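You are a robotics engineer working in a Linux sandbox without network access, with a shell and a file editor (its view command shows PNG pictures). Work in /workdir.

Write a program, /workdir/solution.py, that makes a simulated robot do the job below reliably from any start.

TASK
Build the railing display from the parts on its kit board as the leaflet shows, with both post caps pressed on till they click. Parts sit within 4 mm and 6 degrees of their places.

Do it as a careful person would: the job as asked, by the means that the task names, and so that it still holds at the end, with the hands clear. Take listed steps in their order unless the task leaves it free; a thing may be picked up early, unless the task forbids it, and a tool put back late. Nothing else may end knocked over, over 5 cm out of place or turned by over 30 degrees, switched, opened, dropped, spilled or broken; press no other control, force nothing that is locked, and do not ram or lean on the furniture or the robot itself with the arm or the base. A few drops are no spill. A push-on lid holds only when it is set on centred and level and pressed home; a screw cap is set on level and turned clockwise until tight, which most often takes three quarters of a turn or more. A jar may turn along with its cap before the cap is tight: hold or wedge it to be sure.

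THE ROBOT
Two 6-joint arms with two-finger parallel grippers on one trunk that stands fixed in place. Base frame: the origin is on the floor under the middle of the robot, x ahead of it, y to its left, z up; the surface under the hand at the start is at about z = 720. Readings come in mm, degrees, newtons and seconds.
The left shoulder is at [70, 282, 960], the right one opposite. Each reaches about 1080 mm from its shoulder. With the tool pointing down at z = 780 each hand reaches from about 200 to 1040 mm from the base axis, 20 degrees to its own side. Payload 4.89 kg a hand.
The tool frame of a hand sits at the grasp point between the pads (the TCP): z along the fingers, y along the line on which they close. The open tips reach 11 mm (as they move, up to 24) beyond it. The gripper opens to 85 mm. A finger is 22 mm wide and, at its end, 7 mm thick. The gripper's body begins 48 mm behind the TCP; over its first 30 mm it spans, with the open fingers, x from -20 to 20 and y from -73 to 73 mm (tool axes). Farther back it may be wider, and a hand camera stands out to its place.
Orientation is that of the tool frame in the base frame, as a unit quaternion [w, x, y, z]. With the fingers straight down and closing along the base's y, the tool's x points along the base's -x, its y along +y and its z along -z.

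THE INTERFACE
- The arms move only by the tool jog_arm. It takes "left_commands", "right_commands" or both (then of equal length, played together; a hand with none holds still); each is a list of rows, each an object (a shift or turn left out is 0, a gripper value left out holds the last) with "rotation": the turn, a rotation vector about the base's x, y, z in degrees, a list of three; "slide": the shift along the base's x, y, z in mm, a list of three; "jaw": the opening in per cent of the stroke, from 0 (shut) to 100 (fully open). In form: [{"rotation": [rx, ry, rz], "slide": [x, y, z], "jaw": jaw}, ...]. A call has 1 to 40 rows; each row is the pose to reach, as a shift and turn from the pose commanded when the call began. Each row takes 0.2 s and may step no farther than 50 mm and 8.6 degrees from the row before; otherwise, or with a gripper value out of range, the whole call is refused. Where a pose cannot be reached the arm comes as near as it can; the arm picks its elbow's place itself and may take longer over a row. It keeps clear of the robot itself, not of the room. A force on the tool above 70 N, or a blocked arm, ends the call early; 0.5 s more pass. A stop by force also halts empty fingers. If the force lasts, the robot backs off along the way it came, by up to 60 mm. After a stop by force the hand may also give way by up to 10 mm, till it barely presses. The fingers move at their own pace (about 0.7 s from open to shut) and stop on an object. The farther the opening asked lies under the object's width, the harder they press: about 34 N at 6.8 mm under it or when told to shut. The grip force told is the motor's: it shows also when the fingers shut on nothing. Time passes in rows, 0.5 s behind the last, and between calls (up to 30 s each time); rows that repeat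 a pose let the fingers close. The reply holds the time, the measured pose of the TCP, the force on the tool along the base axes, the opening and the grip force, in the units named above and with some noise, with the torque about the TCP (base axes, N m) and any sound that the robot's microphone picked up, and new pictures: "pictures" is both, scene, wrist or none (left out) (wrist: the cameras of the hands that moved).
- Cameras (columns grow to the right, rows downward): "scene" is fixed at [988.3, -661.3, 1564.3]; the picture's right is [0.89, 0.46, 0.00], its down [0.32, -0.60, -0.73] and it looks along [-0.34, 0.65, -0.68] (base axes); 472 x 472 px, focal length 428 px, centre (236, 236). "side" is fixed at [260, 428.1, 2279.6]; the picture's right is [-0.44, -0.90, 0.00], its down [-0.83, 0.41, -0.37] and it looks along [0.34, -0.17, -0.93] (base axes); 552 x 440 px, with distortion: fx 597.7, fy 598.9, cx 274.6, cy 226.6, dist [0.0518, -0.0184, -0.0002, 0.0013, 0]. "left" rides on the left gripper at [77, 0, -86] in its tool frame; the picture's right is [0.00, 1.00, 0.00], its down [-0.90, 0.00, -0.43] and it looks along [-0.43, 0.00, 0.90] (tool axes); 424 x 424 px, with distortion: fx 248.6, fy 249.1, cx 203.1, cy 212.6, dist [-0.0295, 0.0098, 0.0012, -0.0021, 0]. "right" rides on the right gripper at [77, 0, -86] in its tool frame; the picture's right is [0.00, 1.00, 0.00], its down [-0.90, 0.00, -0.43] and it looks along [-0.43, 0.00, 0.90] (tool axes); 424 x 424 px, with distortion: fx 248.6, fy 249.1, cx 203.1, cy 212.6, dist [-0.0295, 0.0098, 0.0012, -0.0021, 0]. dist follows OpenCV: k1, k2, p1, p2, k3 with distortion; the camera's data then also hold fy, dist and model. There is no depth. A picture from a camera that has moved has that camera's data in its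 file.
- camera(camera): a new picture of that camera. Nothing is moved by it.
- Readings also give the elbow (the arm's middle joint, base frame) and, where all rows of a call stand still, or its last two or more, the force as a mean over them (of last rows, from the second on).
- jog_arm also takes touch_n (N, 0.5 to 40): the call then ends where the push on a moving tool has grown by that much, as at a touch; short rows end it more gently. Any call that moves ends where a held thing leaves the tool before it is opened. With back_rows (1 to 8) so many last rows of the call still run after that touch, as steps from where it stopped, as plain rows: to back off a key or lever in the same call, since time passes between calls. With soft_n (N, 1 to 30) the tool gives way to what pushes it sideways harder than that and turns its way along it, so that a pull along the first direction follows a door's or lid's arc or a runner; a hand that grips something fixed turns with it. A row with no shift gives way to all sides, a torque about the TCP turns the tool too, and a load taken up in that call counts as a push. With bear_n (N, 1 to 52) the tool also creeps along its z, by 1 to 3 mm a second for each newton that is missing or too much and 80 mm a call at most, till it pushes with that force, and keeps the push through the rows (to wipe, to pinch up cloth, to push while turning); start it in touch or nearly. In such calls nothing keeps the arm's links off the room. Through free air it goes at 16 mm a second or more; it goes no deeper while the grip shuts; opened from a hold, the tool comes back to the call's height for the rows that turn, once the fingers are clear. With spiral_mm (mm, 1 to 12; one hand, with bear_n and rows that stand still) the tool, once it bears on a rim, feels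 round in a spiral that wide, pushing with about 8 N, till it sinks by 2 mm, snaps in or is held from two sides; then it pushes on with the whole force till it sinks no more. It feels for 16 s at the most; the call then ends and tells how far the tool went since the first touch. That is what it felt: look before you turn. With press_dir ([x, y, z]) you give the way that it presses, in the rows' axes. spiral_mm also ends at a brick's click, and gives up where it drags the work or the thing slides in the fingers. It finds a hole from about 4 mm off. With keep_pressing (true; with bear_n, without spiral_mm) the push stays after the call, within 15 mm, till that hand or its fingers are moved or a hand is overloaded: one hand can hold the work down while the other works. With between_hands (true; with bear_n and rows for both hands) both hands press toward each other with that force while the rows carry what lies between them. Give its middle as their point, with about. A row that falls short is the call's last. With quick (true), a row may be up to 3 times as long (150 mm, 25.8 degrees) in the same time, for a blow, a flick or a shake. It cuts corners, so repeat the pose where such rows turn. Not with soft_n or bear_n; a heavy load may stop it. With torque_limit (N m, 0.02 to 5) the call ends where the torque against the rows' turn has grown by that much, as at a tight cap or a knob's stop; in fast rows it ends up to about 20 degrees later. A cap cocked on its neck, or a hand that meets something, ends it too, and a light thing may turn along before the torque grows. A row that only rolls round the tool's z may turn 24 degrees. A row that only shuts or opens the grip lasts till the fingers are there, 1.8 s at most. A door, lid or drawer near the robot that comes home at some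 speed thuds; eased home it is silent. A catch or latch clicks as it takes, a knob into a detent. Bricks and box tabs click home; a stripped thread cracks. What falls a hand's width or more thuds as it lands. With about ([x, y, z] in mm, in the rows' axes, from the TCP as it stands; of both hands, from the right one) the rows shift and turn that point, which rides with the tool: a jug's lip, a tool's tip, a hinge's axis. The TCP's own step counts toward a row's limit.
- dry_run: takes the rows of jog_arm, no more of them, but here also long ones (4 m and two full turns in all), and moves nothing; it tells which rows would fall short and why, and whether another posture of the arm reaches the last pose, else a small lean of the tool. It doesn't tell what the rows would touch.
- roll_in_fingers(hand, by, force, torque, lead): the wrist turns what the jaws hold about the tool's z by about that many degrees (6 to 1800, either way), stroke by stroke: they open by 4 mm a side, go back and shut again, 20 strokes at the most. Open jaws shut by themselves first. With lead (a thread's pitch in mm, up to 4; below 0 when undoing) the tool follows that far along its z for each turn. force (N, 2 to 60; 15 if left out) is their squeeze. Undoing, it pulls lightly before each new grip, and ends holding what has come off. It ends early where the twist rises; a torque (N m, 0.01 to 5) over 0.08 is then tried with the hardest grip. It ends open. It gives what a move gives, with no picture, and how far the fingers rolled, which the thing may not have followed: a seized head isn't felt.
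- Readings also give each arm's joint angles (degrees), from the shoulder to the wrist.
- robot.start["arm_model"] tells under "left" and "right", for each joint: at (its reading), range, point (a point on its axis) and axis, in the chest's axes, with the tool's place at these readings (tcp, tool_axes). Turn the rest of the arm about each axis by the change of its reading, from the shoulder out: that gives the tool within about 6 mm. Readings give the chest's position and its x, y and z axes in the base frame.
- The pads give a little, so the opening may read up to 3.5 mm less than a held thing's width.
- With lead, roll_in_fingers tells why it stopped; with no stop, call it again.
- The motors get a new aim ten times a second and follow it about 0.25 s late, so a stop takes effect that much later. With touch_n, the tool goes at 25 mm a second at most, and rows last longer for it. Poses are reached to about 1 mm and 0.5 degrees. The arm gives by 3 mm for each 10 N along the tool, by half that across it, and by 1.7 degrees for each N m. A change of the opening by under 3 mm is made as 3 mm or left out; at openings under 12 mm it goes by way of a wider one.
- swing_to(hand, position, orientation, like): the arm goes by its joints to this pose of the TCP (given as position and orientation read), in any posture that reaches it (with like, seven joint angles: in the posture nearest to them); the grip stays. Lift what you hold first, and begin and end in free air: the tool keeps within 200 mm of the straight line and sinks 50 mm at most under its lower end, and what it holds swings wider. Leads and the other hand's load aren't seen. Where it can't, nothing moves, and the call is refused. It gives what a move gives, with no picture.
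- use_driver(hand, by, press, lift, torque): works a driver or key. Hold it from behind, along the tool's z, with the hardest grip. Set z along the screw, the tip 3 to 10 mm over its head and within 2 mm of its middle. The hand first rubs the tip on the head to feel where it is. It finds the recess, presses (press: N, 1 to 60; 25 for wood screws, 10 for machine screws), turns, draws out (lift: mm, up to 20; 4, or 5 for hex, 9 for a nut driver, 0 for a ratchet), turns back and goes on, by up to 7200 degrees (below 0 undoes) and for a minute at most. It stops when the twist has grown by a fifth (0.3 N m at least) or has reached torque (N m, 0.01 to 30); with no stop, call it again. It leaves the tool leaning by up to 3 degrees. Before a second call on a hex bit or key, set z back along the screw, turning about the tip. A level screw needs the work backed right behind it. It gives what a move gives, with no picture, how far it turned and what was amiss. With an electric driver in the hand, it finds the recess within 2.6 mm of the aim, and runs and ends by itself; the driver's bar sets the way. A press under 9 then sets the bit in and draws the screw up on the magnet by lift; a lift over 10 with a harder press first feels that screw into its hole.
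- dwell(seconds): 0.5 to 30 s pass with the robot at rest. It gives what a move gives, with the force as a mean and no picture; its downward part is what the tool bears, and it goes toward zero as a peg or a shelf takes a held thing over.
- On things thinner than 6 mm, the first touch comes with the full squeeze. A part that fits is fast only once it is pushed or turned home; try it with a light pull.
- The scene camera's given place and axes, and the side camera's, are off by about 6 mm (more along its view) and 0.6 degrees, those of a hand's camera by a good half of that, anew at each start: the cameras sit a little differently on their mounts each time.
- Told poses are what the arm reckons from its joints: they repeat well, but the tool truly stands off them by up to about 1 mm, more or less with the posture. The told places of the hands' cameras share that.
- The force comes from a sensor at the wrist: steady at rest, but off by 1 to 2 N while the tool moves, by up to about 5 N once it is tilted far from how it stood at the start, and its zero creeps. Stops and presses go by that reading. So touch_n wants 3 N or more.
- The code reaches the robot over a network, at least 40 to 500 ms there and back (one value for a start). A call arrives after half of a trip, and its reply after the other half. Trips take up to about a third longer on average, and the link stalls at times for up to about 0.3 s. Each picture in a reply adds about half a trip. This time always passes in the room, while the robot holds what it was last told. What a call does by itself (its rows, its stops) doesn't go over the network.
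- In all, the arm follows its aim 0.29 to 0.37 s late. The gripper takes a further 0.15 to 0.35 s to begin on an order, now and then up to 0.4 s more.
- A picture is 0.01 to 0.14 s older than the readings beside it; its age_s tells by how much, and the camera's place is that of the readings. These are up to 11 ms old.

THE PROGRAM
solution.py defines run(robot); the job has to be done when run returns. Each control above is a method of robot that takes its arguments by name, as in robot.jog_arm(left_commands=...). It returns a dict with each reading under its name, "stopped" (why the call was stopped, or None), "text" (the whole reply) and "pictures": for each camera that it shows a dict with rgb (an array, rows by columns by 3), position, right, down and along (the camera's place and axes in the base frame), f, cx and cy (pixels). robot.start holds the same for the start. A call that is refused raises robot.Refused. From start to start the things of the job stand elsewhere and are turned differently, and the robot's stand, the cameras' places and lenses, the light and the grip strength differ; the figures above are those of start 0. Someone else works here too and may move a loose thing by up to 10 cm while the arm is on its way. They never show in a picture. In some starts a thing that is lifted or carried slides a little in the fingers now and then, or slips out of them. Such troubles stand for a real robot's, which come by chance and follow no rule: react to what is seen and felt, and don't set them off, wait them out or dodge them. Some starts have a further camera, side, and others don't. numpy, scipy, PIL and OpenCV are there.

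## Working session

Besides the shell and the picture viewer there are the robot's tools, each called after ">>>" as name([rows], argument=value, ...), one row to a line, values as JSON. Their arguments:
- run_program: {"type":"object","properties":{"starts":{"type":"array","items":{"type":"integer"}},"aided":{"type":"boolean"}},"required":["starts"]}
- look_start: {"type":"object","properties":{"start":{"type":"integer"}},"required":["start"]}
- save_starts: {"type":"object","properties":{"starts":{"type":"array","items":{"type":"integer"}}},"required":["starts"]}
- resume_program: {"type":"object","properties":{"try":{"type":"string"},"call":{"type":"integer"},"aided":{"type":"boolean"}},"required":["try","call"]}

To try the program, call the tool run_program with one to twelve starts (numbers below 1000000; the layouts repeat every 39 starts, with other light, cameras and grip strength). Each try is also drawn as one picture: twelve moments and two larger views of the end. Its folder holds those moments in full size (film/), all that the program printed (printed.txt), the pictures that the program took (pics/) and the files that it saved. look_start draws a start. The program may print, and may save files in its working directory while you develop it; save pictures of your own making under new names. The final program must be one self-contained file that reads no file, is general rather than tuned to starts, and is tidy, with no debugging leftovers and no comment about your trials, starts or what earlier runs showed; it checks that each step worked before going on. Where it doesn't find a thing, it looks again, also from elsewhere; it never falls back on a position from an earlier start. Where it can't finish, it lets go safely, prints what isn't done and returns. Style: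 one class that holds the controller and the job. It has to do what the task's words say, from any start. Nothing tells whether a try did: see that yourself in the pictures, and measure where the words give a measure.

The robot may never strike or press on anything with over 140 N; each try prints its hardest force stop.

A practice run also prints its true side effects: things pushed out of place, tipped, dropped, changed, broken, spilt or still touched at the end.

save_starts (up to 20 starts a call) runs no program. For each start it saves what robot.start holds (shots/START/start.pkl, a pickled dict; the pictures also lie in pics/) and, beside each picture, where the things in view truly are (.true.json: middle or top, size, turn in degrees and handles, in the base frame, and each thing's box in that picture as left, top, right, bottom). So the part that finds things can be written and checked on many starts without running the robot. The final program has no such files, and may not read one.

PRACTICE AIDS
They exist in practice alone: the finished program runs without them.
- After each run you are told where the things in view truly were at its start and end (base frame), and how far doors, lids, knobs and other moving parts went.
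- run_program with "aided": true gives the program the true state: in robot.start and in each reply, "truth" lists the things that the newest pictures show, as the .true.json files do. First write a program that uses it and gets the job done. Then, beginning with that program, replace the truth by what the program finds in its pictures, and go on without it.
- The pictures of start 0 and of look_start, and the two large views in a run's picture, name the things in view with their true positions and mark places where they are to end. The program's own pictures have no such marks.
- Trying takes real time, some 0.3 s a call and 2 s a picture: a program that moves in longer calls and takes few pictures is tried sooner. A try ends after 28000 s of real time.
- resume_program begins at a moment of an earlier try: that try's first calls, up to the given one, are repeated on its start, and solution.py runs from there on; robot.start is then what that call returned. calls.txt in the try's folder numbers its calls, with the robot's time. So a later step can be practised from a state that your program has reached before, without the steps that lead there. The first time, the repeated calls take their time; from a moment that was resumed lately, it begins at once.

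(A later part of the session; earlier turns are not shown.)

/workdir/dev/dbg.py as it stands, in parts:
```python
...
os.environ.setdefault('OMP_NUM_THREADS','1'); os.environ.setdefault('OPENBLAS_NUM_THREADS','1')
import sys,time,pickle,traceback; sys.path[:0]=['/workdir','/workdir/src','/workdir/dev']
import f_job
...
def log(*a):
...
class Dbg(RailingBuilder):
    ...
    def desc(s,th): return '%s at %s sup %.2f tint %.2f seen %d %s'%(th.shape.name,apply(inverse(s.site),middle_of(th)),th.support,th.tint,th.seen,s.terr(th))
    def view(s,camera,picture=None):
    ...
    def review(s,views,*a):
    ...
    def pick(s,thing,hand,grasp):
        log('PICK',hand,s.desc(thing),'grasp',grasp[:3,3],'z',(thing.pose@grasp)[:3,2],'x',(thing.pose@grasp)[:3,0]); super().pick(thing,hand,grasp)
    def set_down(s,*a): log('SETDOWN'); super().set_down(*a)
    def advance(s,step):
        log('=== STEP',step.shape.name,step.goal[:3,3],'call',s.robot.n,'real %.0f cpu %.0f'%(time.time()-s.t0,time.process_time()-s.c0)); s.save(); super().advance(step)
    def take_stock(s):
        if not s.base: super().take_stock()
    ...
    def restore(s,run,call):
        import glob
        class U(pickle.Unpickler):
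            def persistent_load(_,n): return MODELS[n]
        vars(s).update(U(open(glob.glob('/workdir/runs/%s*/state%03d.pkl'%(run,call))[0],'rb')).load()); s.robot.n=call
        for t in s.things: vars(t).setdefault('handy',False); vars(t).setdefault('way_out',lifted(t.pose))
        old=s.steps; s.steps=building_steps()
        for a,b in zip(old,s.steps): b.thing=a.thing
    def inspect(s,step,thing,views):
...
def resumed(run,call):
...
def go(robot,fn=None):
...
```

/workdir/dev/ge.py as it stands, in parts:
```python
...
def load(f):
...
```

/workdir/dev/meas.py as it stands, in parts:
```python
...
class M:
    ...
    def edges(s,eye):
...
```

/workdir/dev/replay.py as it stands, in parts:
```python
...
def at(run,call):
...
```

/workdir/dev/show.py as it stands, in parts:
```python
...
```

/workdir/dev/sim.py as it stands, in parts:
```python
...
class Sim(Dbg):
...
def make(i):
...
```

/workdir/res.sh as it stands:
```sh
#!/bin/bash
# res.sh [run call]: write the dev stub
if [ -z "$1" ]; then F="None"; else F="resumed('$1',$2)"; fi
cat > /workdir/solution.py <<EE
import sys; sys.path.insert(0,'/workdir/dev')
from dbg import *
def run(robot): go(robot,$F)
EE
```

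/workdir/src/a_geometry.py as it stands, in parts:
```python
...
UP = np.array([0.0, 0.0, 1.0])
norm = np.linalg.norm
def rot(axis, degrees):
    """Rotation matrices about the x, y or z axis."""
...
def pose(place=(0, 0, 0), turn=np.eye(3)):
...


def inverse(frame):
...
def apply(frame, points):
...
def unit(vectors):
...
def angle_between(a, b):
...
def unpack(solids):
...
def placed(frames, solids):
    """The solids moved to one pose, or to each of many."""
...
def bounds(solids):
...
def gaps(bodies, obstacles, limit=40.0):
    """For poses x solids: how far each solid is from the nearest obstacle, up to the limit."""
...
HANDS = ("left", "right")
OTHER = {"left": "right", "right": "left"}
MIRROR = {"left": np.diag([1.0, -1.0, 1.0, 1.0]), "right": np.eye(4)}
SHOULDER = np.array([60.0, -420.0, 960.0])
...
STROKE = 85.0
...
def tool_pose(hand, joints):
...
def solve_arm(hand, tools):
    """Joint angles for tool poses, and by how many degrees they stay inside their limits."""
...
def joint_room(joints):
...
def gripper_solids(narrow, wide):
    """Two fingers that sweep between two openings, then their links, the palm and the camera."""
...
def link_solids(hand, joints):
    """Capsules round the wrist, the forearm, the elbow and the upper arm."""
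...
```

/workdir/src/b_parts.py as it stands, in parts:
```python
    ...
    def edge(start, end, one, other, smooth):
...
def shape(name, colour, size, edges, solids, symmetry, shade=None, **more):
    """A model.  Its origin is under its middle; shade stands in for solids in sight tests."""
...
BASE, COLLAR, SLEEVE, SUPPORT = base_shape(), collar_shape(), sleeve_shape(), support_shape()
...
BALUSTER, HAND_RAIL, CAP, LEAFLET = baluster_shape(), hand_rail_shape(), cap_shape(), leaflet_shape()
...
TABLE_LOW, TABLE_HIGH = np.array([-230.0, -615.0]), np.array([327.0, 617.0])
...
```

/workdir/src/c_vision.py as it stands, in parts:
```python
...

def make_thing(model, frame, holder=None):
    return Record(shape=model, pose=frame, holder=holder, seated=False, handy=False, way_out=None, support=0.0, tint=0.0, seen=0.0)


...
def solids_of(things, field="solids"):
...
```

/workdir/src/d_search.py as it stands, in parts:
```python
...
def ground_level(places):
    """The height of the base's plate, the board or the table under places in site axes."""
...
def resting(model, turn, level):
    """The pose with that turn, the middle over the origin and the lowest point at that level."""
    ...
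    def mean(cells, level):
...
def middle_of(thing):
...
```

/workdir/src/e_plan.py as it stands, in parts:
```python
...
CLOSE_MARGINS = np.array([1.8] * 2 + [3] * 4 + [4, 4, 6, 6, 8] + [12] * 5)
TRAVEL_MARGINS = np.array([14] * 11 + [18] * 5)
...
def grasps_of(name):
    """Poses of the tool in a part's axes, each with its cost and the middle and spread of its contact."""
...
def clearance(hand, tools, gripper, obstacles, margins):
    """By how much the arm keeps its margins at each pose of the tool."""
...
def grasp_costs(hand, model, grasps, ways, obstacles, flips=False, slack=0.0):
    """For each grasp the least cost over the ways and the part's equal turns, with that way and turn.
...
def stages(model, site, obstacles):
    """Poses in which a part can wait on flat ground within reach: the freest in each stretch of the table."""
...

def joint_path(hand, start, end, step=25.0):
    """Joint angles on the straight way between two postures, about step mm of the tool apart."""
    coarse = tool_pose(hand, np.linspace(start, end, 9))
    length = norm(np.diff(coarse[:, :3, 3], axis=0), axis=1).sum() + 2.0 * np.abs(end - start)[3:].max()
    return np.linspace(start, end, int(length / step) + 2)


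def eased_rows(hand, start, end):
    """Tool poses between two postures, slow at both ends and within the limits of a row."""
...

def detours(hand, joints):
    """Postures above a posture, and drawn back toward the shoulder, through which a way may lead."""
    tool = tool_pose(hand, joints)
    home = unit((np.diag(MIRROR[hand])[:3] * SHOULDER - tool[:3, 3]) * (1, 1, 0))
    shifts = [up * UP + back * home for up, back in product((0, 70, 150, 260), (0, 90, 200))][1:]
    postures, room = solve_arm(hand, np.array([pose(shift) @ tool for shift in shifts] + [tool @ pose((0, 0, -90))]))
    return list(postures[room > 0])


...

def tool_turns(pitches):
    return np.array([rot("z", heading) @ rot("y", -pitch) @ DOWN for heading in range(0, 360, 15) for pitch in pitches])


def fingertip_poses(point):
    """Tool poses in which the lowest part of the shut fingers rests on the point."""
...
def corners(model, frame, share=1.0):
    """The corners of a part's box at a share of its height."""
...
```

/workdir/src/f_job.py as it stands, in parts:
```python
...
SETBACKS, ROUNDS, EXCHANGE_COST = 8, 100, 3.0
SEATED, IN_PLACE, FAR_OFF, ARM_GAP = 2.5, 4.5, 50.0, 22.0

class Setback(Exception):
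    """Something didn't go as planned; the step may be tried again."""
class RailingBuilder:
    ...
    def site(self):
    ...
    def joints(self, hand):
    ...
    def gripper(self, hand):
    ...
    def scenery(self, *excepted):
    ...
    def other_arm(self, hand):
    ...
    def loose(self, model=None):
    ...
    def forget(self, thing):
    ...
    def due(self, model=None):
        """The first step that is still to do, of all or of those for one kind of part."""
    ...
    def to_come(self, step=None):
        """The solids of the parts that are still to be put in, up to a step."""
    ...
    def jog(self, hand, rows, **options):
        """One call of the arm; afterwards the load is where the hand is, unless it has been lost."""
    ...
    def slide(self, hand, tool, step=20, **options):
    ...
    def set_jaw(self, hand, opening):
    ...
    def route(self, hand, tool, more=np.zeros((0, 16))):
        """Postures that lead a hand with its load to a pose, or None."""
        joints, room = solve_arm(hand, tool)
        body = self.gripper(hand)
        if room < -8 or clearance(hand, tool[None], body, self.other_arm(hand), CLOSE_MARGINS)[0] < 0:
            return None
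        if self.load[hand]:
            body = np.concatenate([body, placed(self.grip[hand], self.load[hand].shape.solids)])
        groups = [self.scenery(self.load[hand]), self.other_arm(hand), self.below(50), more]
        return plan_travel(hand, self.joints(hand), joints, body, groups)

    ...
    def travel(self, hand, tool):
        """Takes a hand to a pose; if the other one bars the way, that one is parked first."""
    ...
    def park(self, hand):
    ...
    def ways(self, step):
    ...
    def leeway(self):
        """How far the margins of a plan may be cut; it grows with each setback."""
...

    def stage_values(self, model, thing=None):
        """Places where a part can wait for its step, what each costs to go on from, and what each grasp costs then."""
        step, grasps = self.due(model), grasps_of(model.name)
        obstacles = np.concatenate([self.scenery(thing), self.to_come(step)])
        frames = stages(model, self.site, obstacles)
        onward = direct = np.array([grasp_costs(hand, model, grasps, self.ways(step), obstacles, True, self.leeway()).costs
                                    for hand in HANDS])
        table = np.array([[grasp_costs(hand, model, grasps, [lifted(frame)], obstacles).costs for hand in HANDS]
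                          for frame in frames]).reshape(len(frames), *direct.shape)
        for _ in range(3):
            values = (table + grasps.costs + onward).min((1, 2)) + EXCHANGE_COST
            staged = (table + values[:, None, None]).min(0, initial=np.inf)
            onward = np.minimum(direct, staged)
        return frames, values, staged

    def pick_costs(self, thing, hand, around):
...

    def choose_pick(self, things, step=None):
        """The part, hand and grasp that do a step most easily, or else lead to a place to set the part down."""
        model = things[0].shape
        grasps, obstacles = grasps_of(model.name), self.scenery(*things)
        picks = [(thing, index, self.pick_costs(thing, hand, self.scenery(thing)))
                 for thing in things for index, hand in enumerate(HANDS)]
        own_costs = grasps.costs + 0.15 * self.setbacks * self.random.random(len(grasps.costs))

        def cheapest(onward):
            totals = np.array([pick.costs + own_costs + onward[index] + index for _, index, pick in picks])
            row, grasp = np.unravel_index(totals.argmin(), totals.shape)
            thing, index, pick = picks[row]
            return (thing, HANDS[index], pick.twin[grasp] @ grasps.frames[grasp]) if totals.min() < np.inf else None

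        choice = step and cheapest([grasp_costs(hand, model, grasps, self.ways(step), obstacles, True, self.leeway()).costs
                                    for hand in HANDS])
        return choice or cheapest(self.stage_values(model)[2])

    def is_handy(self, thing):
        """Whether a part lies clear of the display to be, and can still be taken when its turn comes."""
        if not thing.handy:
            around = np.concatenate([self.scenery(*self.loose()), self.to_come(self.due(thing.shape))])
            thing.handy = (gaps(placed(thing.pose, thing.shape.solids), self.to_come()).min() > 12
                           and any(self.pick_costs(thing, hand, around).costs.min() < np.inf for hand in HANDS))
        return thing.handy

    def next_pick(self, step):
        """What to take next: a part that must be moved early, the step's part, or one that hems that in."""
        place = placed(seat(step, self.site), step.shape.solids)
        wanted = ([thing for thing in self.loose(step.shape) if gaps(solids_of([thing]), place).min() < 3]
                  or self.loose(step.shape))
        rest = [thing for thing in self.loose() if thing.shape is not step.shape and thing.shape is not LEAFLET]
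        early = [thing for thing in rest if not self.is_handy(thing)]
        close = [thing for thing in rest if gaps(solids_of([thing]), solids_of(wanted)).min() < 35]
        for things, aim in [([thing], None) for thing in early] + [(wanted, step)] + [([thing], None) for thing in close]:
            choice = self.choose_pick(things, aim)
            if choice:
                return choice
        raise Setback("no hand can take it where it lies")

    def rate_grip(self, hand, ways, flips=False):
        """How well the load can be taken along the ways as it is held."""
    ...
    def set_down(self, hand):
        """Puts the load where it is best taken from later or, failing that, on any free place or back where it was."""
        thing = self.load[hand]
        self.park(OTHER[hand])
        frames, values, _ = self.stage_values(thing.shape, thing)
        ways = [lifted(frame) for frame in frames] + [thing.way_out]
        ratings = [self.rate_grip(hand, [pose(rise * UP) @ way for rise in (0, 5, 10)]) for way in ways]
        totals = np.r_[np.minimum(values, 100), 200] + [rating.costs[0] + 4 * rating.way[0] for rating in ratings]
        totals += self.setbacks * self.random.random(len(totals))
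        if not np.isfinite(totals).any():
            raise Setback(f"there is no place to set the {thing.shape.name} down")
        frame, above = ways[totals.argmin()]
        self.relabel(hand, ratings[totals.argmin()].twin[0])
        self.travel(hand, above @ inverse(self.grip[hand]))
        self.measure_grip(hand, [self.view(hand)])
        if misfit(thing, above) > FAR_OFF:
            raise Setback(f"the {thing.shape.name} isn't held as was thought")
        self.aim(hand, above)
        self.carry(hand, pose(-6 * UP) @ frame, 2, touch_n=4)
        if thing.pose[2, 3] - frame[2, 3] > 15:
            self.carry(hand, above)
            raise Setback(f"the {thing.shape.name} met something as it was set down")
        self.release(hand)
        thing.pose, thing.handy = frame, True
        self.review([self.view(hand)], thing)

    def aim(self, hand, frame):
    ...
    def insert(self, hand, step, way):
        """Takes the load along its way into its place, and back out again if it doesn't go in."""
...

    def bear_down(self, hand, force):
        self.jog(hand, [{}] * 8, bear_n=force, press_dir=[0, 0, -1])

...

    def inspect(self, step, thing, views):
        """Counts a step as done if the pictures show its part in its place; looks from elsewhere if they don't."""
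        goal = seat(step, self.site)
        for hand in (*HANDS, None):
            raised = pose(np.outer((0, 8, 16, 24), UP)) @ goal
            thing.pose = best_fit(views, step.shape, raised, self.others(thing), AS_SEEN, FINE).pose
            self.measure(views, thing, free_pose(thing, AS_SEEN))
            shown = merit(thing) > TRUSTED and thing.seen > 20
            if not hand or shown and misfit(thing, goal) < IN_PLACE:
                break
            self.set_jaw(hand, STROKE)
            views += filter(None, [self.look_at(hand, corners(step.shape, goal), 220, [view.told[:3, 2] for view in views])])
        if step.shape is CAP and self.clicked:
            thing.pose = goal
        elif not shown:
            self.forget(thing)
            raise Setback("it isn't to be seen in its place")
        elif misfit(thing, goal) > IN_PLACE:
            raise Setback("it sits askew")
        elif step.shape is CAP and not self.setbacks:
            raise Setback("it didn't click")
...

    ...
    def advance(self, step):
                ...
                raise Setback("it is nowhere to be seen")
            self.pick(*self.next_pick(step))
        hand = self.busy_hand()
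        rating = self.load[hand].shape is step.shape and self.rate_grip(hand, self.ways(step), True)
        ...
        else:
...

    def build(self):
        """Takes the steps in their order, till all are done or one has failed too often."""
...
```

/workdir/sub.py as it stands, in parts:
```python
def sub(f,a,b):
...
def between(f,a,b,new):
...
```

```bash
cd /workdir && cat sub.py && cp -r src src_021 && python - <<'E'
from sub import *
between('e','def detours(hand, joints):','def tool_turns(pitches):','''def detours(hand, start, end):
    """Postures through which a way may lead: above its ends, low between them, and drawn back toward the shoulder."""
    tools = tool_pose(hand, np.linspace(start, end, 6))
    backed = tools[[0, -1]] @ pose((0, 0, -90))
    tools[:, :3, 3] = np.linspace(tools[0, :3, 3], tools[-1, :3, 3], 6)
    level = tools.copy()
    level[:, 2, 3] = tools[:, 2, 3].min()
    tools = np.concatenate([level, tools[[tools[:, 2, 3].argmax()]]])
    home = unit((np.diag(MIRROR[hand])[:3] * SHOULDER - tools[:, :3, 3]) * (1, 1, 0))
    shifted = [pose(up * UP + back * home) @ tools for up, back in product((25, 80, 160, 260), (0, 90, 200))]
    postures, room = solve_arm(hand, np.concatenate(shifted + [backed]))
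    return postures[room > 0]


def exposure(site, places):
    """How much harm a fall from these places could do: it grows with the height and toward the table's edges."""
    local = apply(inverse(site), places)
    inside = np.minimum(local[:, 0] - TABLE_LOW[0], TABLE_HIGH[1] - np.abs(local[:, 1]))
    return (1 + np.maximum(local[:, 2], 0) / 60) * (1 + 4 * np.clip(1 - inside / 160, 0, 1.5) ** 2)


def plan_travel(hand, start, end, gripper, groups, site):
    """Postures that lead from start to end clear of several groups of obstacles, or None.

    The gripper's solids may be followed by those of its load, which is then kept low and over
    the table.  Next to both ends, where the arm may have less room, the room only has to grow.
    The best way through a net of postures is checked leg by leg; blocked legs are struck out,
    and the net grows as needed.
    """
    margins = np.r_[TRAVEL_MARGINS[:11], np.full(len(gripper) - 11, 12), TRAVEL_MARGINS[11:]]

    def room_at(joints):
        tools = tool_pose(hand, joints)
        bodies = np.concatenate([placed(tools, gripper), link_solids(hand, joints)], 1)
        return tools[:, :3, 3], np.hstack([gaps(bodies, group, margins.max()) - margins for group in groups])

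    ends, end_room = room_at(np.array([start, end]))

    def clear(joints):
        places, room = room_at(joints)
        growth = np.interp(norm(places - ends[:, None], axis=2), (0, 30, 90, 1090), (0, 3, 8, 158))
        needed = (end_room[:, None] - 1 + growth[..., None]).min(0)
        return (room >= np.minimum(needed, 0) - 1e-6).all(1)

    random, checked = np.random.default_rng(0), {}
    nodes, more = np.array([start, end]), detours(hand, start, end)
    for spread in (8, 15, 25, 25):
        nodes = np.concatenate([nodes, more[clear(more)]])
        steps = np.abs(nodes[:, None] - nodes) * (1, 1, 1, 0.6, 0.6, 0.4)
        lengths = norm(steps, axis=2) ** 1.1 + 15
        if len(gripper) > 11:
            harm = exposure(site, unpack(placed(tool_pose(hand, nodes), gripper[11:]))[1].mean(1))
            lengths = (lengths - 10) * (harm + harm[:, None])
        for _ in range(400):
            for leg in [leg for leg, free in checked.items() if not free]:
                lengths[leg] = lengths[leg[::-1]] = 0
            before, route = dijkstra(lengths, indices=1, return_predecessors=True)[1], [0]
            while route[-1] > 1 or route == [0]:
                route.append(before[route[-1]])
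            if route[-1] < 0:
                break
            for leg in map(tuple, np.sort(list(zip(route, route[1:])))):
                if leg not in checked:
                    checked[leg] = clear(joint_path(hand, *nodes[list(leg)], 12)).all()
                if not checked[leg]:
                    break
            else:
                return nodes[route]
        pairs = nodes[random.integers(len(nodes), size=(2, 60))]
        more = pairs[0] + (pairs[1] - pairs[0]) * random.random((60, 1)) ** 3 + random.normal(0, spread, (60, 6))
        more = more[joint_room(more) > 0]
    return None


''')
sub('f','joints, body, groups)','joints, body, groups, self.site)')
E
grep -n "def detours" -A3 src/e_plan.py | head; grep -n "def tool_turns" src/e_plan.py
cat > dev/t2.py <<'E'
import sys
from sim import *
import f_job
rec=[]
orig=Sim.follow
def follow(s,hand,route):
    if route is not None and s.load[hand]:
        rows=np.concatenate([eased_rows(hand,a,b) for a,b in zip(route,route[1:])])
        P=(rows@s.grip[hand]@np.r_[s.load[hand].shape.middle,1])[:,:3]; L=apply(inverse(s.site),P)
        z0=apply(inverse(s.site),middle_of(s.load[hand]))[2]
        rec.append((len(route),len(rows),L[:12,2].max()-z0,L[:,2].mean()-z0,L[:,0].min()))
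    orig(s,hand,route)
Sim.follow=follow
for i in map(int,sys.argv[1:]):
    t0=time.process_time(); b=make(i); msgs=[]; f_job.print=lambda *a:msgs.append(' '.join(map(str,a))); rec.clear()
    b.build(); r=np.array(rec)
    print(i,'t%d cpu%d'%(b.robot.r.t,time.process_time()-t0),'nodes/rows/rise12/meanrise/minx',r.mean(0),'max rise12',r[:,2].max().round(),'minx',r[:,4].min().round(),list(dict.fromkeys(msgs)) or '',flush=True)
E
cd dev && sed -i 's/def take_stock(s):/def take_stock(s):/' dbg.py && (python t2.py 0 4 10 38 > /tmp/new.txt 2>&1 &) ; sed 's#/workdir/src#/workdir/src_021#' dbg.py > /tmp/dbg.py; mkdir -p /tmp/old && cp /tmp/dbg.py t2.py sim.py replay.py colstat.py /tmp/old/ && cd /tmp/old && sed -i "s#'/workdir/dev'#'/tmp/old'#" dbg.py && python t2.py 0 4 10 38; sleep 45; cat /tmp/new.txt
```

```text
def sub(f,a,b):
    f={'a':'src/a_geometry.py','b':'src/b_parts.py','c':'src/c_vision.py','d':'src/d_search.py','e':'src/e_plan.py','f':'src/f_job.py'}.get(f,f); f='/workdir/'+f
    t=open(f).read(); assert t.count(a)>=1,(f,a); open(f,'w').write(t.replace(a,b))
def between(f,a,b,new):
    f='/workdir/'+{'a':'src/a_geometry.py','b':'src/b_parts.py','c':'src/c_vision.py','d':'src/d_search.py','e':'src/e_plan.py','f':'src/f_job.py'}.get(f,f)
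    t=open(f).read(); i=t.index(a); j=t.index(b,i) if b else len(t); open(f,'w').write(t[:i]+new+t[j:])
158:def detours(hand, start, end):
159-    """Postures through which a way may lead: above its ends, low between them, and drawn back toward the shoulder."""
160-    tools = tool_pose(hand, np.linspace(start, end, 6))
161-    backed = tools[[0, -1]] @ pose((0, 0, -90))
232:def tool_turns(pitches):
0 t612 cpu22 nodes/rows/rise12/meanrise/minx [  3.2  26.9 213.3 163.  -95.4] max rise12 260.0 minx -201.0 
4 t699 cpu24 nodes/rows/rise12/meanrise/minx [  3.6  30.8 193.1 160.3 -94.1] max rise12 260.0 minx -198.0 
10 t2023 cpu493 nodes/rows/rise12/meanrise/minx [  2.1   3.5   5.9   4.7 -55.6] max rise12 260.0 minx -90.0 
38 t656 cpu23 nodes/rows/rise12/meanrise/minx [  3.2  24.9 169.9 137.9 -88.5] max rise12 260.0 minx -202.0 
Still running in the background as job /tmp/bash_jobs.1000/318337601669 (pid 6125).
```

```bash
sleep 200; cat /tmp/new.txt; ls -t /tmp/w*/log.txt | head -3
```

```text
0 t590 cpu23 nodes/rows/rise12/meanrise/minx [  3.7  22.5 191.5 136.4 -80.6] max rise12 260.0 minx -182.0 
4 t677 cpu25 nodes/rows/rise12/meanrise/minx [  3.9  25.6 175.2 126.3 -76.9] max rise12 260.0 minx -148.0 
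10 t2018 cpu496 nodes/rows/rise12/meanrise/minx [  2.1   3.3   4.8   3.6 -54.6] max rise12 165.0 minx -74.0 
38 t636 cpu24 nodes/rows/rise12/meanrise/minx [  3.6  21.4 147.9 113.4 -70.9] max rise12 247.0 minx -166.0 
/tmp/w6136/log.txt
/tmp/w6141/log.txt
/tmp/w5112/log.txt
```

```bash
cd /workdir/dev && cat > t3.py <<'E'
import sys
from sim import *
import f_job
orig=Sim.follow
def follow(s,hand,route):
    if route is not None and s.load[hand]:
        L=apply(inverse(s.site),(tool_pose(hand,route)@s.grip[hand]@np.r_[s.load[hand].shape.middle,1])[:,:3])
        print(hand[0],s.load[hand].shape.name,*L.astype(int))
    orig(s,hand,route)
Sim.follow=follow
f_job.ROUNDS=int(sys.argv[2])
b=make(int(sys.argv[1])); b.build(); print(b.line)
E
python t3.py 0 30; python t3.py 10 6
```

```text
l collar [-66 480  53] [-36 358 132] [  0 169 181] [  0 169 156]
l collar [-82 323  52] [-66 223 209] [-50 124 206] [   0 -169  156]
l sleeve [  74 -427  155] [  28 -201  312] [ 17 -84 312] [  0 170 255]
l sleeve [ -70 -552  144] [-131 -504  188] [-118 -411  304] [   0 -170  256]
l support [ 84 541  56] [ 67 433 216] [ 17 108 316] [ 0  0 74]
l bottom rail [-185  321   59] [-140  128   84] [-110    0  122]
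l guide rail [-150    0   55] [-109    0   80] [-110    0  248]
l baluster [ -55 -276  118] [-113  -87  378] [  0  94 304]
l baluster [ -55 -323  117] [ -44 -249  198] [-111 -130  378] [  0  46 304]
l baluster [ -55 -370  118] [ -44 -296  143] [-115 -242  278] [  0   0 329] [  0   0 304]
l baluster [ -55 -417  118] [ -21 -195  378] [  0 -47 304]
l baluster [ -55 -464  118] [ -11 -168  378] [  0 -94 305]
l hand rail [-145 -320   57] [ -87 -192  317] [  0   0 281] [  0   0 257]
l cap [ 55 385  62] [ 11 213 322] [  0 169 274]
l cap [ 71 277  61] [-18 272 321] [ 27   9 321] [   0 -169  275]
* col:l30 col:l29 sle:l60 sle:l60 sup:l29 bot:l0 gui:l0 bal:l15 bal:l15 bal:l30 bal:l30 bal:l45 han:l14 cap:l0 cap:l15 
l collar [-64 309  52] [-50 281 132] [-11 198 212] [  0 169 156]
l collar [-76 445  53] [-59 322 132] [-28  76 212] [   0 -169  156]
l sleeve [  46 -320  155] [  46 -320  235] [  9 -91 320] [  0   5 319] [  0 169 255]
r sleeve [ 218 -449  201] [ 184 -412  192] [  80 -334  179] [  51 -316  154]
l sleeve [  51 -316  154] [-56 403 234] [-56 403 154]
l sleeve [-56 403 154] [-56 403 154]
* col:l30 col:l30 sle:l45 sle:r29>[51 -315 head]sle:l59>[-56 403 head]sle:l59>[-56 403 head]
```

```bash
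cd /workdir && python - <<'E'
from sub import *
between('e','def exposure(site, places):','def plan_travel(','''def exposure(site, places):
    """How much harm a fall from these places could do: it grows with the height and toward the table's edges."""
    x, y, height = apply(inverse(site), places).T
    inside = np.minimum(x - TABLE_LOW[0], TABLE_HIGH[1] - np.abs(y))
    return 1 + np.abs(height) / 60 + 30 * np.exp(-np.maximum(inside, -20) / (20 + 0.4 * np.abs(height)))


''')
E
cd dev && python t3.py 0 30 & cd /workdir/dev; cat > t4.py <<'E'
import sys
from sim import *
import f_job
f_job.ROUNDS=5
b=make(10); b.build(); print(b.line)
th=b.loose(SLEEVE)[0]; step=b.due()
def d(fr):
    L=inverse(b.site)@fr; return '%s z%s x%s'%(apply(L,SLEEVE.middle).astype(int),L[:3,2].round(1),L[:3,0].round(1))
print(d(th.pose))
for t in (None,th):
    fr,v,st=b.stage_values(SLEEVE,t); print(len(fr))
    for i in v.argsort()[:8]: print('  ',d(fr[i]),'%.1f'%v[i])
    g=grasps_of('sleeve')
    for k,h in enumerate(HANDS):
        p=b.pick_costs(th,h,b.scenery(th)); tot=p.costs+g.costs+st[k]; i=tot.argmin(); print(h,tot[i],g.frames[i][:3,3],g.frames[i][:3,2],p.costs[i])
E
python t4.py; wait
```

```text
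* col:l30 col:l30 sle:l45 sle:r29>[51 -315 head]sle:l59>[-56 403 head]
[-55 403 109] z[ 0. -0. -1.] x[0.9 0.5 0. ]
75
   [-32 291 109] z[0. 0. 1.] x[-0.5  0.9 -0. ] 4.6
   [-67 291 109] z[0. 0. 1.] x[-0.9  0.5 -0. ] 4.7
   [-91 291 109] z[0. 0. 1.] x[0.5 0.9 0. ] 4.7
   [-175  531   98] z[0. 0. 1.] x[-1.  0. -0.] 4.7
   [-115  195  109] z[0. 0. 1.] x[0. 1. 0.] 4.7
   [-67 291 109] z[0. 0. 1.] x[0.9 0.5 0. ] 4.7
   [  51 -331  109] z[0. 0. 1.] x[0. 1. 0.] 4.7
   [  63 -331  109] z[0. 0. 1.] x[-0.5  0.9 -0. ] 4.7
left 14.899122667906543 [-9.7  0.   8.4] [0.9 0.  0.5] 0.6675874141817602
right inf [-8.4  0.   4.3] [-0.5  0.   0.9] inf
87
   [-55 307 109] z[0. 0. 1.] x[-0.5  0.9 -0. ] 4.7
   [-31 435 109] z[0. 0. 1.] x[-0.9  0.5 -0. ] 4.7
   [-55 371 109] z[0. 0. 1.] x[0.5 0.9 0. ] 4.7
   [-175  531   98] z[0. 0. 1.] x[-1.  0. -0.] 4.7
   [-115  195  109] z[0. 0. 1.] x[0. 1. 0.] 4.7
   [  51 -331  109] z[0. 0. 1.] x[0. 1. 0.] 4.7
   [  63 -331  109] z[0. 0. 1.] x[-0.5  0.9 -0. ] 4.7
   [  63 -315  109] z[0. 0. 1.] x[-0.9  0.5 -0. ] 4.8
left 8.271522853581422 [0.  7.9 6.1] [-0.  -0.7  0.7] 0.931593269225182
right inf [-8.4  0.   4.3] [-0.5  0.   0.9] inf
l collar [-66 480  53] [-36 358 132] [  0 169 181] [  0 169 156]
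l collar [-82 323  52] [-82 323 132] [-50 124 206] [   0 -169  156]
l sleeve [  74 -427  155] [  28 -201  312] [ 17 -84 312] [  0 170 255]
l sleeve [ -70 -552  144] [-131 -504  188] [-118 -411  304] [   0 -170  256]
l support [ 84 541  56] [ 67 433  81] [ 34 216 316] [ 17 108 316] [ 0  0 74]
l bottom rail [-185  321   59] [-140  128   84] [-110    0  122]
l guide rail [-150    0   55] [-109    0   80] [-110    0  248]
l baluster [ -55 -276  118] [-113  -87  378] [  0  94 304]
l baluster [ -55 -323  117] [ -44 -249  198] [-111 -130  378] [  0  46 304]
l baluster [ -55 -370  118] [ -44 -296  143] [-115 -242  278] [  0   0 329] [  0   0 304]
l baluster [ -55 -417  118] [ -21 -195  378] [  0 -47 304]
l baluster [ -55 -464  118] [ -44 -390  143] [ -11 -168  378] [  0 -94 305]
l hand rail [-145 -320   57] [ -87 -192  317] [  0   0 281] [  0   0 257]
l cap [ 55 385  62] [ 44 342 142] [ 11 213 322] [  0 169 274]
l cap [ 71 277  61] [ 71 277 321] [ 42  98 321] [   0 -169  275]
* col:l30 col:l29 sle:l60 sle:l60 sup:l29 bot:l0 gui:l0 bal:l15 bal:l15 bal:l30 bal:l30 bal:l45 han:l14 cap:l0 cap:l15 
```

```bash
cd /workdir && python - <<'E'
from sub import *
sub('e','product((25, 80, 160, 260), (0, 90, 200))','product((25, 80, 145, 215, 280), (0, 90, 200))')
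between('f','    def choose_pick(self, things, step=None):','    def is_handy(','''    def choose_pick(self, things, step=None):
        """The part, hand and grasp that do a step most easily, or else lead to a place to set the part down."""
        model = things[0].shape
        grasps = grasps_of(model.name)
        picks = [[self.pick_costs(thing, hand, self.scenery(thing)) for hand in HANDS] for thing in things]
        costs = np.array([[pick.costs + index for index, pick in enumerate(pair)] for pair in picks])
        costs += grasps.costs + 0.15 * self.setbacks * self.random.random(len(grasps.costs))

        def cheapest(totals):
            row, index, grasp = np.unravel_index(totals.argmin(), totals.shape)
            frame = picks[row][index].twin[grasp] @ grasps.frames[grasp]
            return (things[row], HANDS[index], frame) if totals.min() < np.inf else None

        if costs.min() == np.inf:
            return None
        choice = step and cheapest(costs + self.step_costs(step, self.scenery(*things)))
        return choice or cheapest(costs + [self.stage_values(thing)[2] for thing in things])

''')
between('f','    def stage_values(self, model, thing=None):','        table = np.array(','''    def step_costs(self, step, obstacles):
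        """What each grasp costs each hand as the step's part is put in."""
        grasps = grasps_of(step.shape.name)
        return np.array([grasp_costs(hand, step.shape, grasps, self.ways(step), obstacles, True, self.leeway()).costs
                         for hand in HANDS])

    def stage_values(self, thing):
        """Places where a part can wait for its step, what each costs to go on from, and what each grasp costs then."""
        model = thing.shape
        step, grasps = self.due(model), grasps_of(model.name)
        obstacles = np.concatenate([self.scenery(thing), self.to_come(step)])
        frames = stages(model, self.site, obstacles)
        onward = direct = self.step_costs(step, obstacles)
''')
sub('f','self.stage_values(thing.shape, thing)','self.stage_values(thing)')
sub('f','''        thing.pose, thing.handy = frame, True
        self.review([self.view(hand)], thing)
''','''        thing.pose, thing.handy, thing.moves = frame, True, thing.moves + 1
        self.review([self.view(hand)], thing)
        if thing.moves > 3:
            raise Setback(f"the {thing.shape.name} keeps needing another grasp")
''')
sub('c','''    return Record(shape=model, pose=frame, holder=holder, seated=False, handy=False, way_out=None, support=0.0, tint=0.0, seen=0.0)''','''    return Record(shape=model, pose=frame, holder=None, seated=False, handy=False, way_out=None, moves=0,
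                  support=0.0, tint=0.0, seen=0.0)''')
sub('c','def make_thing(model, frame, holder=None):','def make_thing(model, frame):')
sub('dev/dbg.py',"vars(t).setdefault('handy',False);","vars(t).setdefault('handy',False); vars(t).setdefault('moves',0);")
E
grep -n "make_thing(.*,.*,.*hand" src/*.py
cd dev; cat > t5.py <<'E'
import sys
from sim import *
rng=np.random.default_rng(int(sys.argv[1])); tot=Counter(); bad=Counter()
for i in map(int,sys.argv[1:]):
    b=make(i); b.setbacks=3
    for th in b.loose():
        if th.shape in (LEAFLET,BALUSTER) if False else th.shape.name in('leaflet','baluster'): continue
        P0=th.pose; L=inverse(b.site)@P0; m=apply(L,th.shape.middle)
        ax=np.abs(L[2,:3]).argmax(); n=L[:3,ax]*np.sign(L[2,ax]); T=Rotation.from_rotvec(unit(np.cross(n,UP))*np.radians(angle_between(n,UP))).as_matrix()@L[:3,:3]
        k=0
        for _ in range(40):
            if k>=6: break
            xy=m[:2]+rot('z',rng.uniform(0,360))[:2,0]*rng.uniform(50,100); st=resting(th.shape,rot('z',rng.uniform(-12,12))@T,0)
            box=np.r_[xy,0]+np.concatenate([corners(th.shape,st,s) for s in (0,1)]); lv=ground_level(box)
            if np.ptp(lv) or (box[:,:2]<TABLE_LOW).any() or (box[:,:2]>TABLE_HIGH).any(): continue
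            P=b.site@pose((*xy,lv[0]))@st; obs=b.scenery(th); obs=obs[bounds(obs)[1][:,2]>b.site[2,3]+1]
            if gaps(placed(P,th.shape.solids),obs).min()<3: continue
            th.pose=P; k+=1; tot[th.shape.name]+=1
            if all(b.pick_costs(th,h,b.scenery(th)).costs.min()==np.inf for h in HANDS):
                free=any(b.pick_costs(th,h,b.scenery(*[t for t in b.loose() if t.shape is not LEAFLET])).costs.min()<np.inf for h in HANDS)
                if not free: bad[th.shape.name]+=1; print(i,b.site[:2,3].astype(int),th.shape.name,xy.astype(int),'z',(P[:3,2]).round(1),'yaw %d'%(np.degrees(np.arctan2(P[1,0],P[0,0]))%90),flush=True)
        th.pose=P0
print(tot,bad)
E
timeout 550 python t5.py $(seq 0 19) > /tmp/a.txt 2>&1 & timeout 550 python t5.py $(seq 20 38) > /tmp/b.txt 2>&1; wait; cat /tmp/a.txt /tmp/b.txt
```

```text
0 [812 182] support [155 583] z [0. 0. 1.] yaw 5
0 [812 182] support [152 548] z [0. 0. 1.] yaw 86
1 [863 234] hand rail [-107 -278] z [ 0. -0.  1.] yaw 0
2 [813 182] guide rail [-98 -42] z [ 0. -0.  1.] yaw 1
2 [813 182] cap [100 547] z [ 0. -0.  1.] yaw 14
2 [813 182] cap [ 92 561] z [ 0. -0.  1.] yaw 87
2 [813 182] cap [ 91 564] z [ 0. -0.  1.] yaw 8
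3 [863 183] cap [179 132] z [ 0. -0.  1.] yaw 6
3 [863 183] cap [210 150] z [ 0. -0.  1.] yaw 7
3 [863 183] cap [215  83] z [ 0. -0.  1.] yaw 1
3 [863 183] cap [215  83] z [ 0. -0.  1.] yaw 89
4 [862 282] guide rail [-97 -42] z [-0. -0.  1.] yaw 0
4 [862 282] guide rail [-89  51] z [-0. -0.  1.] yaw 0
6 [812 183] guide rail [-99 -43] z [ 0. -0.  1.] yaw 87
7 [812 183] hand rail [-108 -353] z [ 0. -0.  1.] yaw 87
8 [863 182] hand rail [-111 -355] z [ 0. -0.  1.] yaw 2
9 [813 183] cap [ 88 574] z [0. 0. 1.] yaw 27
10 [862 183] guide rail [-100  -13] z [0. 0. 1.] yaw 89
10 [862 183] sleeve [ 207 -525] z [ 1.   0.3 -0. ] yaw 38
10 [862 183] cap [ 75 570] z [0. 0. 1.] yaw 16
12 [863 283] guide rail [-92  58] z [0. 0. 1.] yaw 88
19 [813 182] guide rail [-92   4] z [ 0. -0.  1.] yaw 89
Counter({'sleeve': 211, 'collar': 167, 'cap': 158, 'support': 120, 'guide rail': 93, 'bottom rail': 45, 'hand rail': 30}) Counter({'cap': 9, 'guide rail': 7, 'hand rail': 3, 'support': 2, 'sleeve': 1})
20 [913 233] collar [ 26 549] z [0. 0. 1.] yaw 17
20 [913 233] collar [ 52 558] z [0. 0. 1.] yaw 11
20 [913 233] collar [ 19 545] z [0. 0. 1.] yaw 12
23 [813 233] guide rail [-96  -9] z [0. 0. 1.] yaw 3
26 [813 183] guide rail [-96 -42] z [0. 0. 1.] yaw 0
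31 [813 183] guide rail [-94 -52] z [-0. -0.  1.] yaw 88
34 [813 233] guide rail [-97 -51] z [0. 0. 1.] yaw 2
35 [813 183] guide rail [-97 -42] z [0. 0. 1.] yaw 2
36 [863 183] hand rail [-108 -353] z [0. 0. 1.] yaw 88
37 [813 182] guide rail [-100   31] z [-0. -0.  1.] yaw 1
38 [813 182] guide rail [-102   33] z [ 0. -0.  1.] yaw 1
38 [813 182] guide rail [-96  62] z [ 0. -0.  1.] yaw 0
Counter({'sleeve': 200, 'collar': 165, 'cap': 136, 'support': 113, 'guide rail': 106, 'hand rail': 25, 'bottom rail': 23}) Counter({'guide rail': 8, 'collar': 3, 'hand rail': 1})
```

```bash
cd /workdir && python - <<'E'
from sub import *
between('f','    def bear_down(self, hand, force):','    def inspect(self','''    def bear_down(self, hand, force, shift=np.zeros(3)):
        """Pushes straight down with a force, and keeps the push up through a shift."""
        shares = np.linspace(0, 1, 8 + int(norm(shift) / 6))
        self.jog(hand, [{"slide": (share * shift).tolist()} for share in shares], bear_n=force, press_dir=[0, 0, -1])

    def fingertip_plan(self, hand, thing, shift=np.zeros(3)):
        """The cost and the pose of the best way to put the shut fingers on a part and move on by a shift."""
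        low, high = bounds(solids_of([thing], "shade"))
        tops = np.c_[(low + high)[:, :2] / 2, high[:, 2]][high[:, 2] > high[:, 2].max() - 2]
        tools, fingers = np.concatenate([fingertip_poses(top) for top in tops]), gripper_solids(0, 0)
        costs = (angle_between(tools[:, :3, 2], -UP) + np.abs(solve_arm(hand, tools)[0] - self.joints(hand)).max(1) / 2
                 + 50 * (clearance(hand, tools, fingers, self.other_arm(hand), CLOSE_MARGINS) < 0))
        for offset in (0 * UP, HOVER * UP, shift):
            room = solve_arm(hand, pose(offset) @ tools)[1]
            spare = clearance(hand, pose(offset) @ tools, fingers, self.scenery(thing), CLOSE_MARGINS)
            costs += np.where(np.minimum(room, spare) > 0, 20 / (1 + np.abs(room)), np.inf)
        return costs.min(), tools[costs.argmin()]

    def touch_down(self, hand, tool):
        self.set_jaw(hand, 0)
        self.travel(hand, pose(HOVER * UP) @ tool)
        self.slide(hand, pose(-4 * UP) @ tool, 2.5, touch_n=5)

    def lift_off(self, hand):
        above = pose(HOVER * UP) @ self.tool(hand)
        for _ in range(2):      # the first move only takes the strain off the arm
            self.slide(hand, above, 8)

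    def press(self, hand, cap):
        """Presses on the middle of a cap with shut fingers till it clicks."""
        cost, tool = self.fingertip_plan(hand, cap)
        if cost == np.inf:
            raise Setback("the fingers can't get at its top")
        self.touch_down(hand, tool)
        for force in (40, 52, 52):
            self.bear_down(hand, force)
            if self.clicked:
                break
        self.lift_off(hand)
        self.set_jaw(hand, STROKE)

    def drag(self, thing):
        """Slides a part that no hand can take to where one can, with the shut fingers on its top."""
        around, plans = self.scenery(thing), []
        for shift in slides(thing, self.site, around):
            moved = make_thing(thing.shape, pose(shift) @ thing.pose)
            ease = min(self.pick_costs(moved, hand, around).costs.min() for hand in HANDS)
            for hand in HANDS if ease < np.inf else ():
                cost, tool = self.fingertip_plan(hand, thing, shift)
                plans.append((cost + 100 * ease + norm(shift) / 4 + 20 * self.random.random(), hand, tool, shift))
        cost, hand, tool, shift = min(plans, key=lambda plan: plan[0], default=[np.inf] * 4)
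        if cost == np.inf:
            raise Setback("no hand can take it where it lies")
        self.park(OTHER[hand])
        self.touch_down(hand, tool)
        self.bear_down(hand, 6, shift)
        self.lift_off(hand)
        thing.pose = pose(shift) @ thing.pose
        self.forget(thing)
        raise Setback("it had to be slid out from where it lay")

''')
sub('f','''        raise Setback("no hand can take it where it lies")

    def rate_grip''','''        return None

    def rate_grip''')
sub('f','''            self.pick(*self.next_pick(step))
''','''            choice = self.next_pick(step)
            if not choice:
                self.drag(self.random.choice(self.loose(step.shape)))
            self.pick(*choice)
''')
sub('f','SEATED, IN_PLACE, FAR_OFF, ARM_GAP = 2.5, 4.5, 50.0, 22.0','SEATED, IN_PLACE, FAR_OFF, ARM_GAP, HOVER = 2.5, 4.5, 50.0, 22.0, 25.0')
sub('e','''def joint_path(hand''','''def slides(thing, site, obstacles):
    """Shifts by which a part can be slid over the ground without meeting anything or nearing the table's edge."""
    shifts = np.concatenate([length * rot("z", np.arange(0, 360, 30))[:, :, 0] for length in (30, 60, 100, 150)])
    room = gaps(placed(pose(np.linspace(shifts / 4, shifts, 6) + 4 * UP) @ thing.pose, thing.shape.solids), obstacles)
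    ends = apply(inverse(site), middle_of(thing) + shifts)[:, :2]
    return shifts[(room.min((0, 2)) > 0) & ((ends > TABLE_LOW + 35) & (ends < TABLE_HIGH - 35)).all(1)]


def joint_path(hand''')
sub('dev/dbg.py',"    def set_down(s,*a):","    def drag(s,th): log('DRAG',s.desc(th)); super().drag(th)\n    def set_down(s,*a):")
E
cd dev; cat > t1.py <<'E'
from replay import *
b,R=at('020_start4',67)
class Stop(Exception): pass
def td(hand,tool): print(hand,tool[:3,3],tool[:3,2],tool[:3,0],solve_arm(hand,tool))
def bd(hand,f,shift): print(shift); raise Stop
b.touch_down=td; b.bear_down=bd; b.park=lambda h:None
t0=time.process_time()
try: b.advance(b.due())
except Stop: pass
print(time.process_time()-t0)
E
python t1.py
```

```text
Traceback (most recent call last):
  File "/workdir/dev/t1.py", line 8, in <module>
    try: b.advance(b.due())
         ~~~~~~~~~^^^^^^^^^
  File "/workdir/dev/dbg.py", line 70, in advance
    log('=== STEP',step.shape.name,step.goal[:3,3],'call',s.robot.n,'real %.0f cpu %.0f'%(time.time()-s.t0,time.process_time()-s.c0)); s.save(); super().advance(step)
                                                                                                                                       ~~~~~~^^
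  File "/workdir/dev/dbg.py", line 76, in save
    with open('state%03d.pkl'%s.robot.n,'wb') as f: P(f).dump({k:v for k,v in vars(s).items() if k not in('robot','t0','c0','reading','overlay')}|{'reading':{k:v for k,v in s.reading.items() if k not in('pictures','truth')}})
                                                    ~~~~~~~~~^^^^^^^^^^^^^^^^^^^^^^^^^^^^^^^^^^^^^^^^^^^^^^^^^^^^^^^^^^^^^^^^^^^^^^^^^^^^^^^^^^^^^^^^^^^^^^^^^^^^^^^^^^^^^^^^^^^^^^^^^^^^^^^^^^^^^^^^^^^^^^^^^^^^^^^^^^^^^^^^^^^^
_pickle.PicklingError: Can't pickle <function <lambda> at 0x7fa5d19dc720>: attribute lookup <lambda> on __main__ failed
```

```bash
cd /workdir/dev; sed -i 's/b.park=lambda h:None/b.park=lambda h:None; b.save=lambda:None/' t1.py; python t1.py
```

```text
left [898.9 855.3 764.4] [ 0.4  0.4 -0.9] [-0.6 -0.6 -0.5] (array([-34.2,  67.8,  52.3, 149.6,  95.4,   9.4]), np.float64(32.246283461296))
[-150.    0.    0.]
2.87328001
```

```bash
cd /workdir; cat > solution.py <<'E'
import sys; sys.path.insert(0,'/workdir/dev')
from dbg import *
f_job.ROUNDS=4
def run(robot): go(robot,resumed('020_start4',67))
E
```

```text
(no output)
```

>>> resume_program(try="020_start4", call=67, aided=true)

```text
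start 4: the program ran to its end; ended at 486 s after 116 calls; force stops 0; side effects: none; picture: runs/023_start4/film.png
truly, at the start (base frame, mm): white trim collar middle [808.0, 583.0, 740.0], turned -94.0 degrees; bracketed post sleeve middle [926.0, 1.0, 841.0], turned -153.0 degrees; white trim collar middle [919.0, 807.0, 736.0], turned 177.0 degrees; bracketed post sleeve middle [787.0, -283.0, 830.0], turned -116.0 degrees; white rail support middle [883.0, 680.0, 753.0], turned 174.0 degrees; white bottom rail middle [713.0, 603.0, 746.0], turned -90.0 degrees; silver guide rail middle [713.0, 283.0, 742.0], turned -90.0 degrees; black baluster middle [808.0, 7.0, 804.0], turned -90.0 degrees; black baluster middle [808.0, -40.0, 804.0], turned -90.0 degrees; black baluster middle [808.0, -87.0, 804.0], turned -90.0 degrees; black baluster middle [808.0, -134.0, 804.0], turned -90.0 degrees; black baluster middle [808.0, -181.0, 804.0], turned -90.0 degrees; cedar hand rail middle [718.0, -37.0, 744.0], turned -90.0 degrees; black post cap middle [931.0, 604.0, 748.0], turned -174.0 degrees; black post cap middle [949.0, 680.0, 748.0], turned 179.0 degrees; vice jaw middle [582.0, -480.0, 950.0], slid to -0.0 (shut 0.0, open 80.0)
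truly, at the end (base frame, mm): white trim collar middle [863.0, 453.0, 768.0], turned 0.0 degrees; bracketed post sleeve middle [863.0, 444.0, 869.0], turned -90.0 degrees; white trim collar middle [863.0, 113.0, 768.0], turned 90.0 degrees; bracketed post sleeve middle [812.0, 587.0, 841.0], turned -151.0 degrees; white rail support middle [883.0, 680.0, 753.0], turned 174.0 degrees; white bottom rail middle [713.0, 603.0, 746.0], turned -90.0 degrees; silver guide rail middle [713.0, 283.0, 742.0], turned -90.0 degrees; black baluster middle [808.0, 7.0, 804.0], turned -90.0 degrees; black baluster middle [808.0, -40.0, 804.0], turned -90.0 degrees; black baluster middle [808.0, -87.0, 804.0], turned -90.0 degrees; black baluster middle [808.0, -134.0, 804.0], turned -90.0 degrees; black baluster middle [808.0, -181.0, 804.0], turned -90.0 degrees; cedar hand rail middle [718.0, -37.0, 744.0], turned -90.0 degrees; black post cap middle [931.0, 604.0, 748.0], turned -174.0 degrees; black post cap middle [949.0, 680.0, 748.0], turned 179.0 degrees; vice jaw middle [582.0, -480.0, 950.0], slid to -0.0 (shut 0.0, open 80.0)
truly, parts that move: vice jaw slides from 0 (shut) to 80 (open) mm: -0 at the start, -0 to -0 on the way, -0 at the end
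collar: it had to be slid out from where it lay; trying again
Not done: 1 x sleeve not put in; 1 x support not put in; 1 x bottom rail not put in; 1 x guide rail not put in; 5 x baluster not put in; 1 x hand rail not put in; 2 x cap not put in
```

```bash
cd /workdir; python dev/show.py 023 0 100 all | head -70
```

```text
=== STEP collar [0. -170. 28.] call 67 real 0 cpu 0
 #68 t195 r n34 p[480.3 -400.2 1150.2] f[0.1 0. 0.2] w85.1 
 #69 t196 l n1 jaw85 p[799. 452.5 844.] f[0.3 1.2 0.9] w85.1 
 #70 t200 l n17 p[743.1 143.5 1076.1] f[0.1 1.3 -0.5] w84.8 
 #72 t204 l n10 p[691.8 373.7 1076.2] f[0.2 -0.4 -0.3] w85.1 
 #74 t208 l n11 p[762.8 412.9 1065.4] f[0. 0.2 1.] w85.1 
 #76 t211 l n10 p[822.4 634. 1066.8] f[0.1 -0.4 -0.2] w85.1 
 #78 t216 l n16 p[701.8 723.3 1065.9] f[0.6 -0.1 -0.1] w85.1 
 #80 t221 l n16 p[764.7 745.3 1056.5] f[-0.2 0.1 -0.3] w84.8 
 #82 t226 l n17 p[519.8 450.2 1100.2] f[0.5 0.2 0.] w85.1 
 #83 t227 r n1 jaw85 p[480.1 -400. 1150.1] f[0.2 0.1 0.5] w85.1 
 #84 t230 r n12 p[692.5 -236.7 1115.9] f[0. -0.1 0.2] w85.1 
 #86 t235 r n16 p[742.8 -156. 1115.9] f[0.2 -0.2 0.2] w85.1 
 #88 t243 r n33 p[773. -286.8 1115.7] f[0.6 0.8 0.4] w85.1 
 #90 t248 r n16 p[843.3 -176.7 1096.2] f[0.6 -1. -0.1] w85.1 
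 #92 t251 r n10 p[702.9 13.3 1086.] f[0.3 0.1 0.2] w85.1 
 #94 t254 r n7 p[792. 73.3 1085.9] f[0.9 -0.8 -0.4] w85.1 
 review [('lea', ([-0.8, -0.4, 1.6, 0. , -0.3, -0.]))] []
 missing [] cpu 2
DRAG collar at [73. 580. -2.] sup 0.84 tint 0.98 seen 304 vs truth [-1.6 -0.5 0.2] yaw 6.4/-174 tilt 0.0/0
 #96 t264 r n26 p[480.9 -399.9 1149.7] f[0.8 -0.8 0.5] w85.1 
 #97 t266 l n1 jaw0 p[519.9 450.2 1100.2] f[0.3 -0.1 -0.3] w0.0 
 #98 t272 l n28 p[898.9 854.9 789.] f[0.6 -0.4 1.4] w0.0 
 #99 t276 l n12 touch5 p[898.8 855.5 764.2] f[0.8 -0.2 2.6] w0.0 row 12: TOUCH 
 #100 t283 l n33 bear6 p[749.5 855. 764.2] f[2.3 0.1 6.3] w0.0 
```

```bash
cd /workdir; ./res.sh
```

```text
(no output)
```

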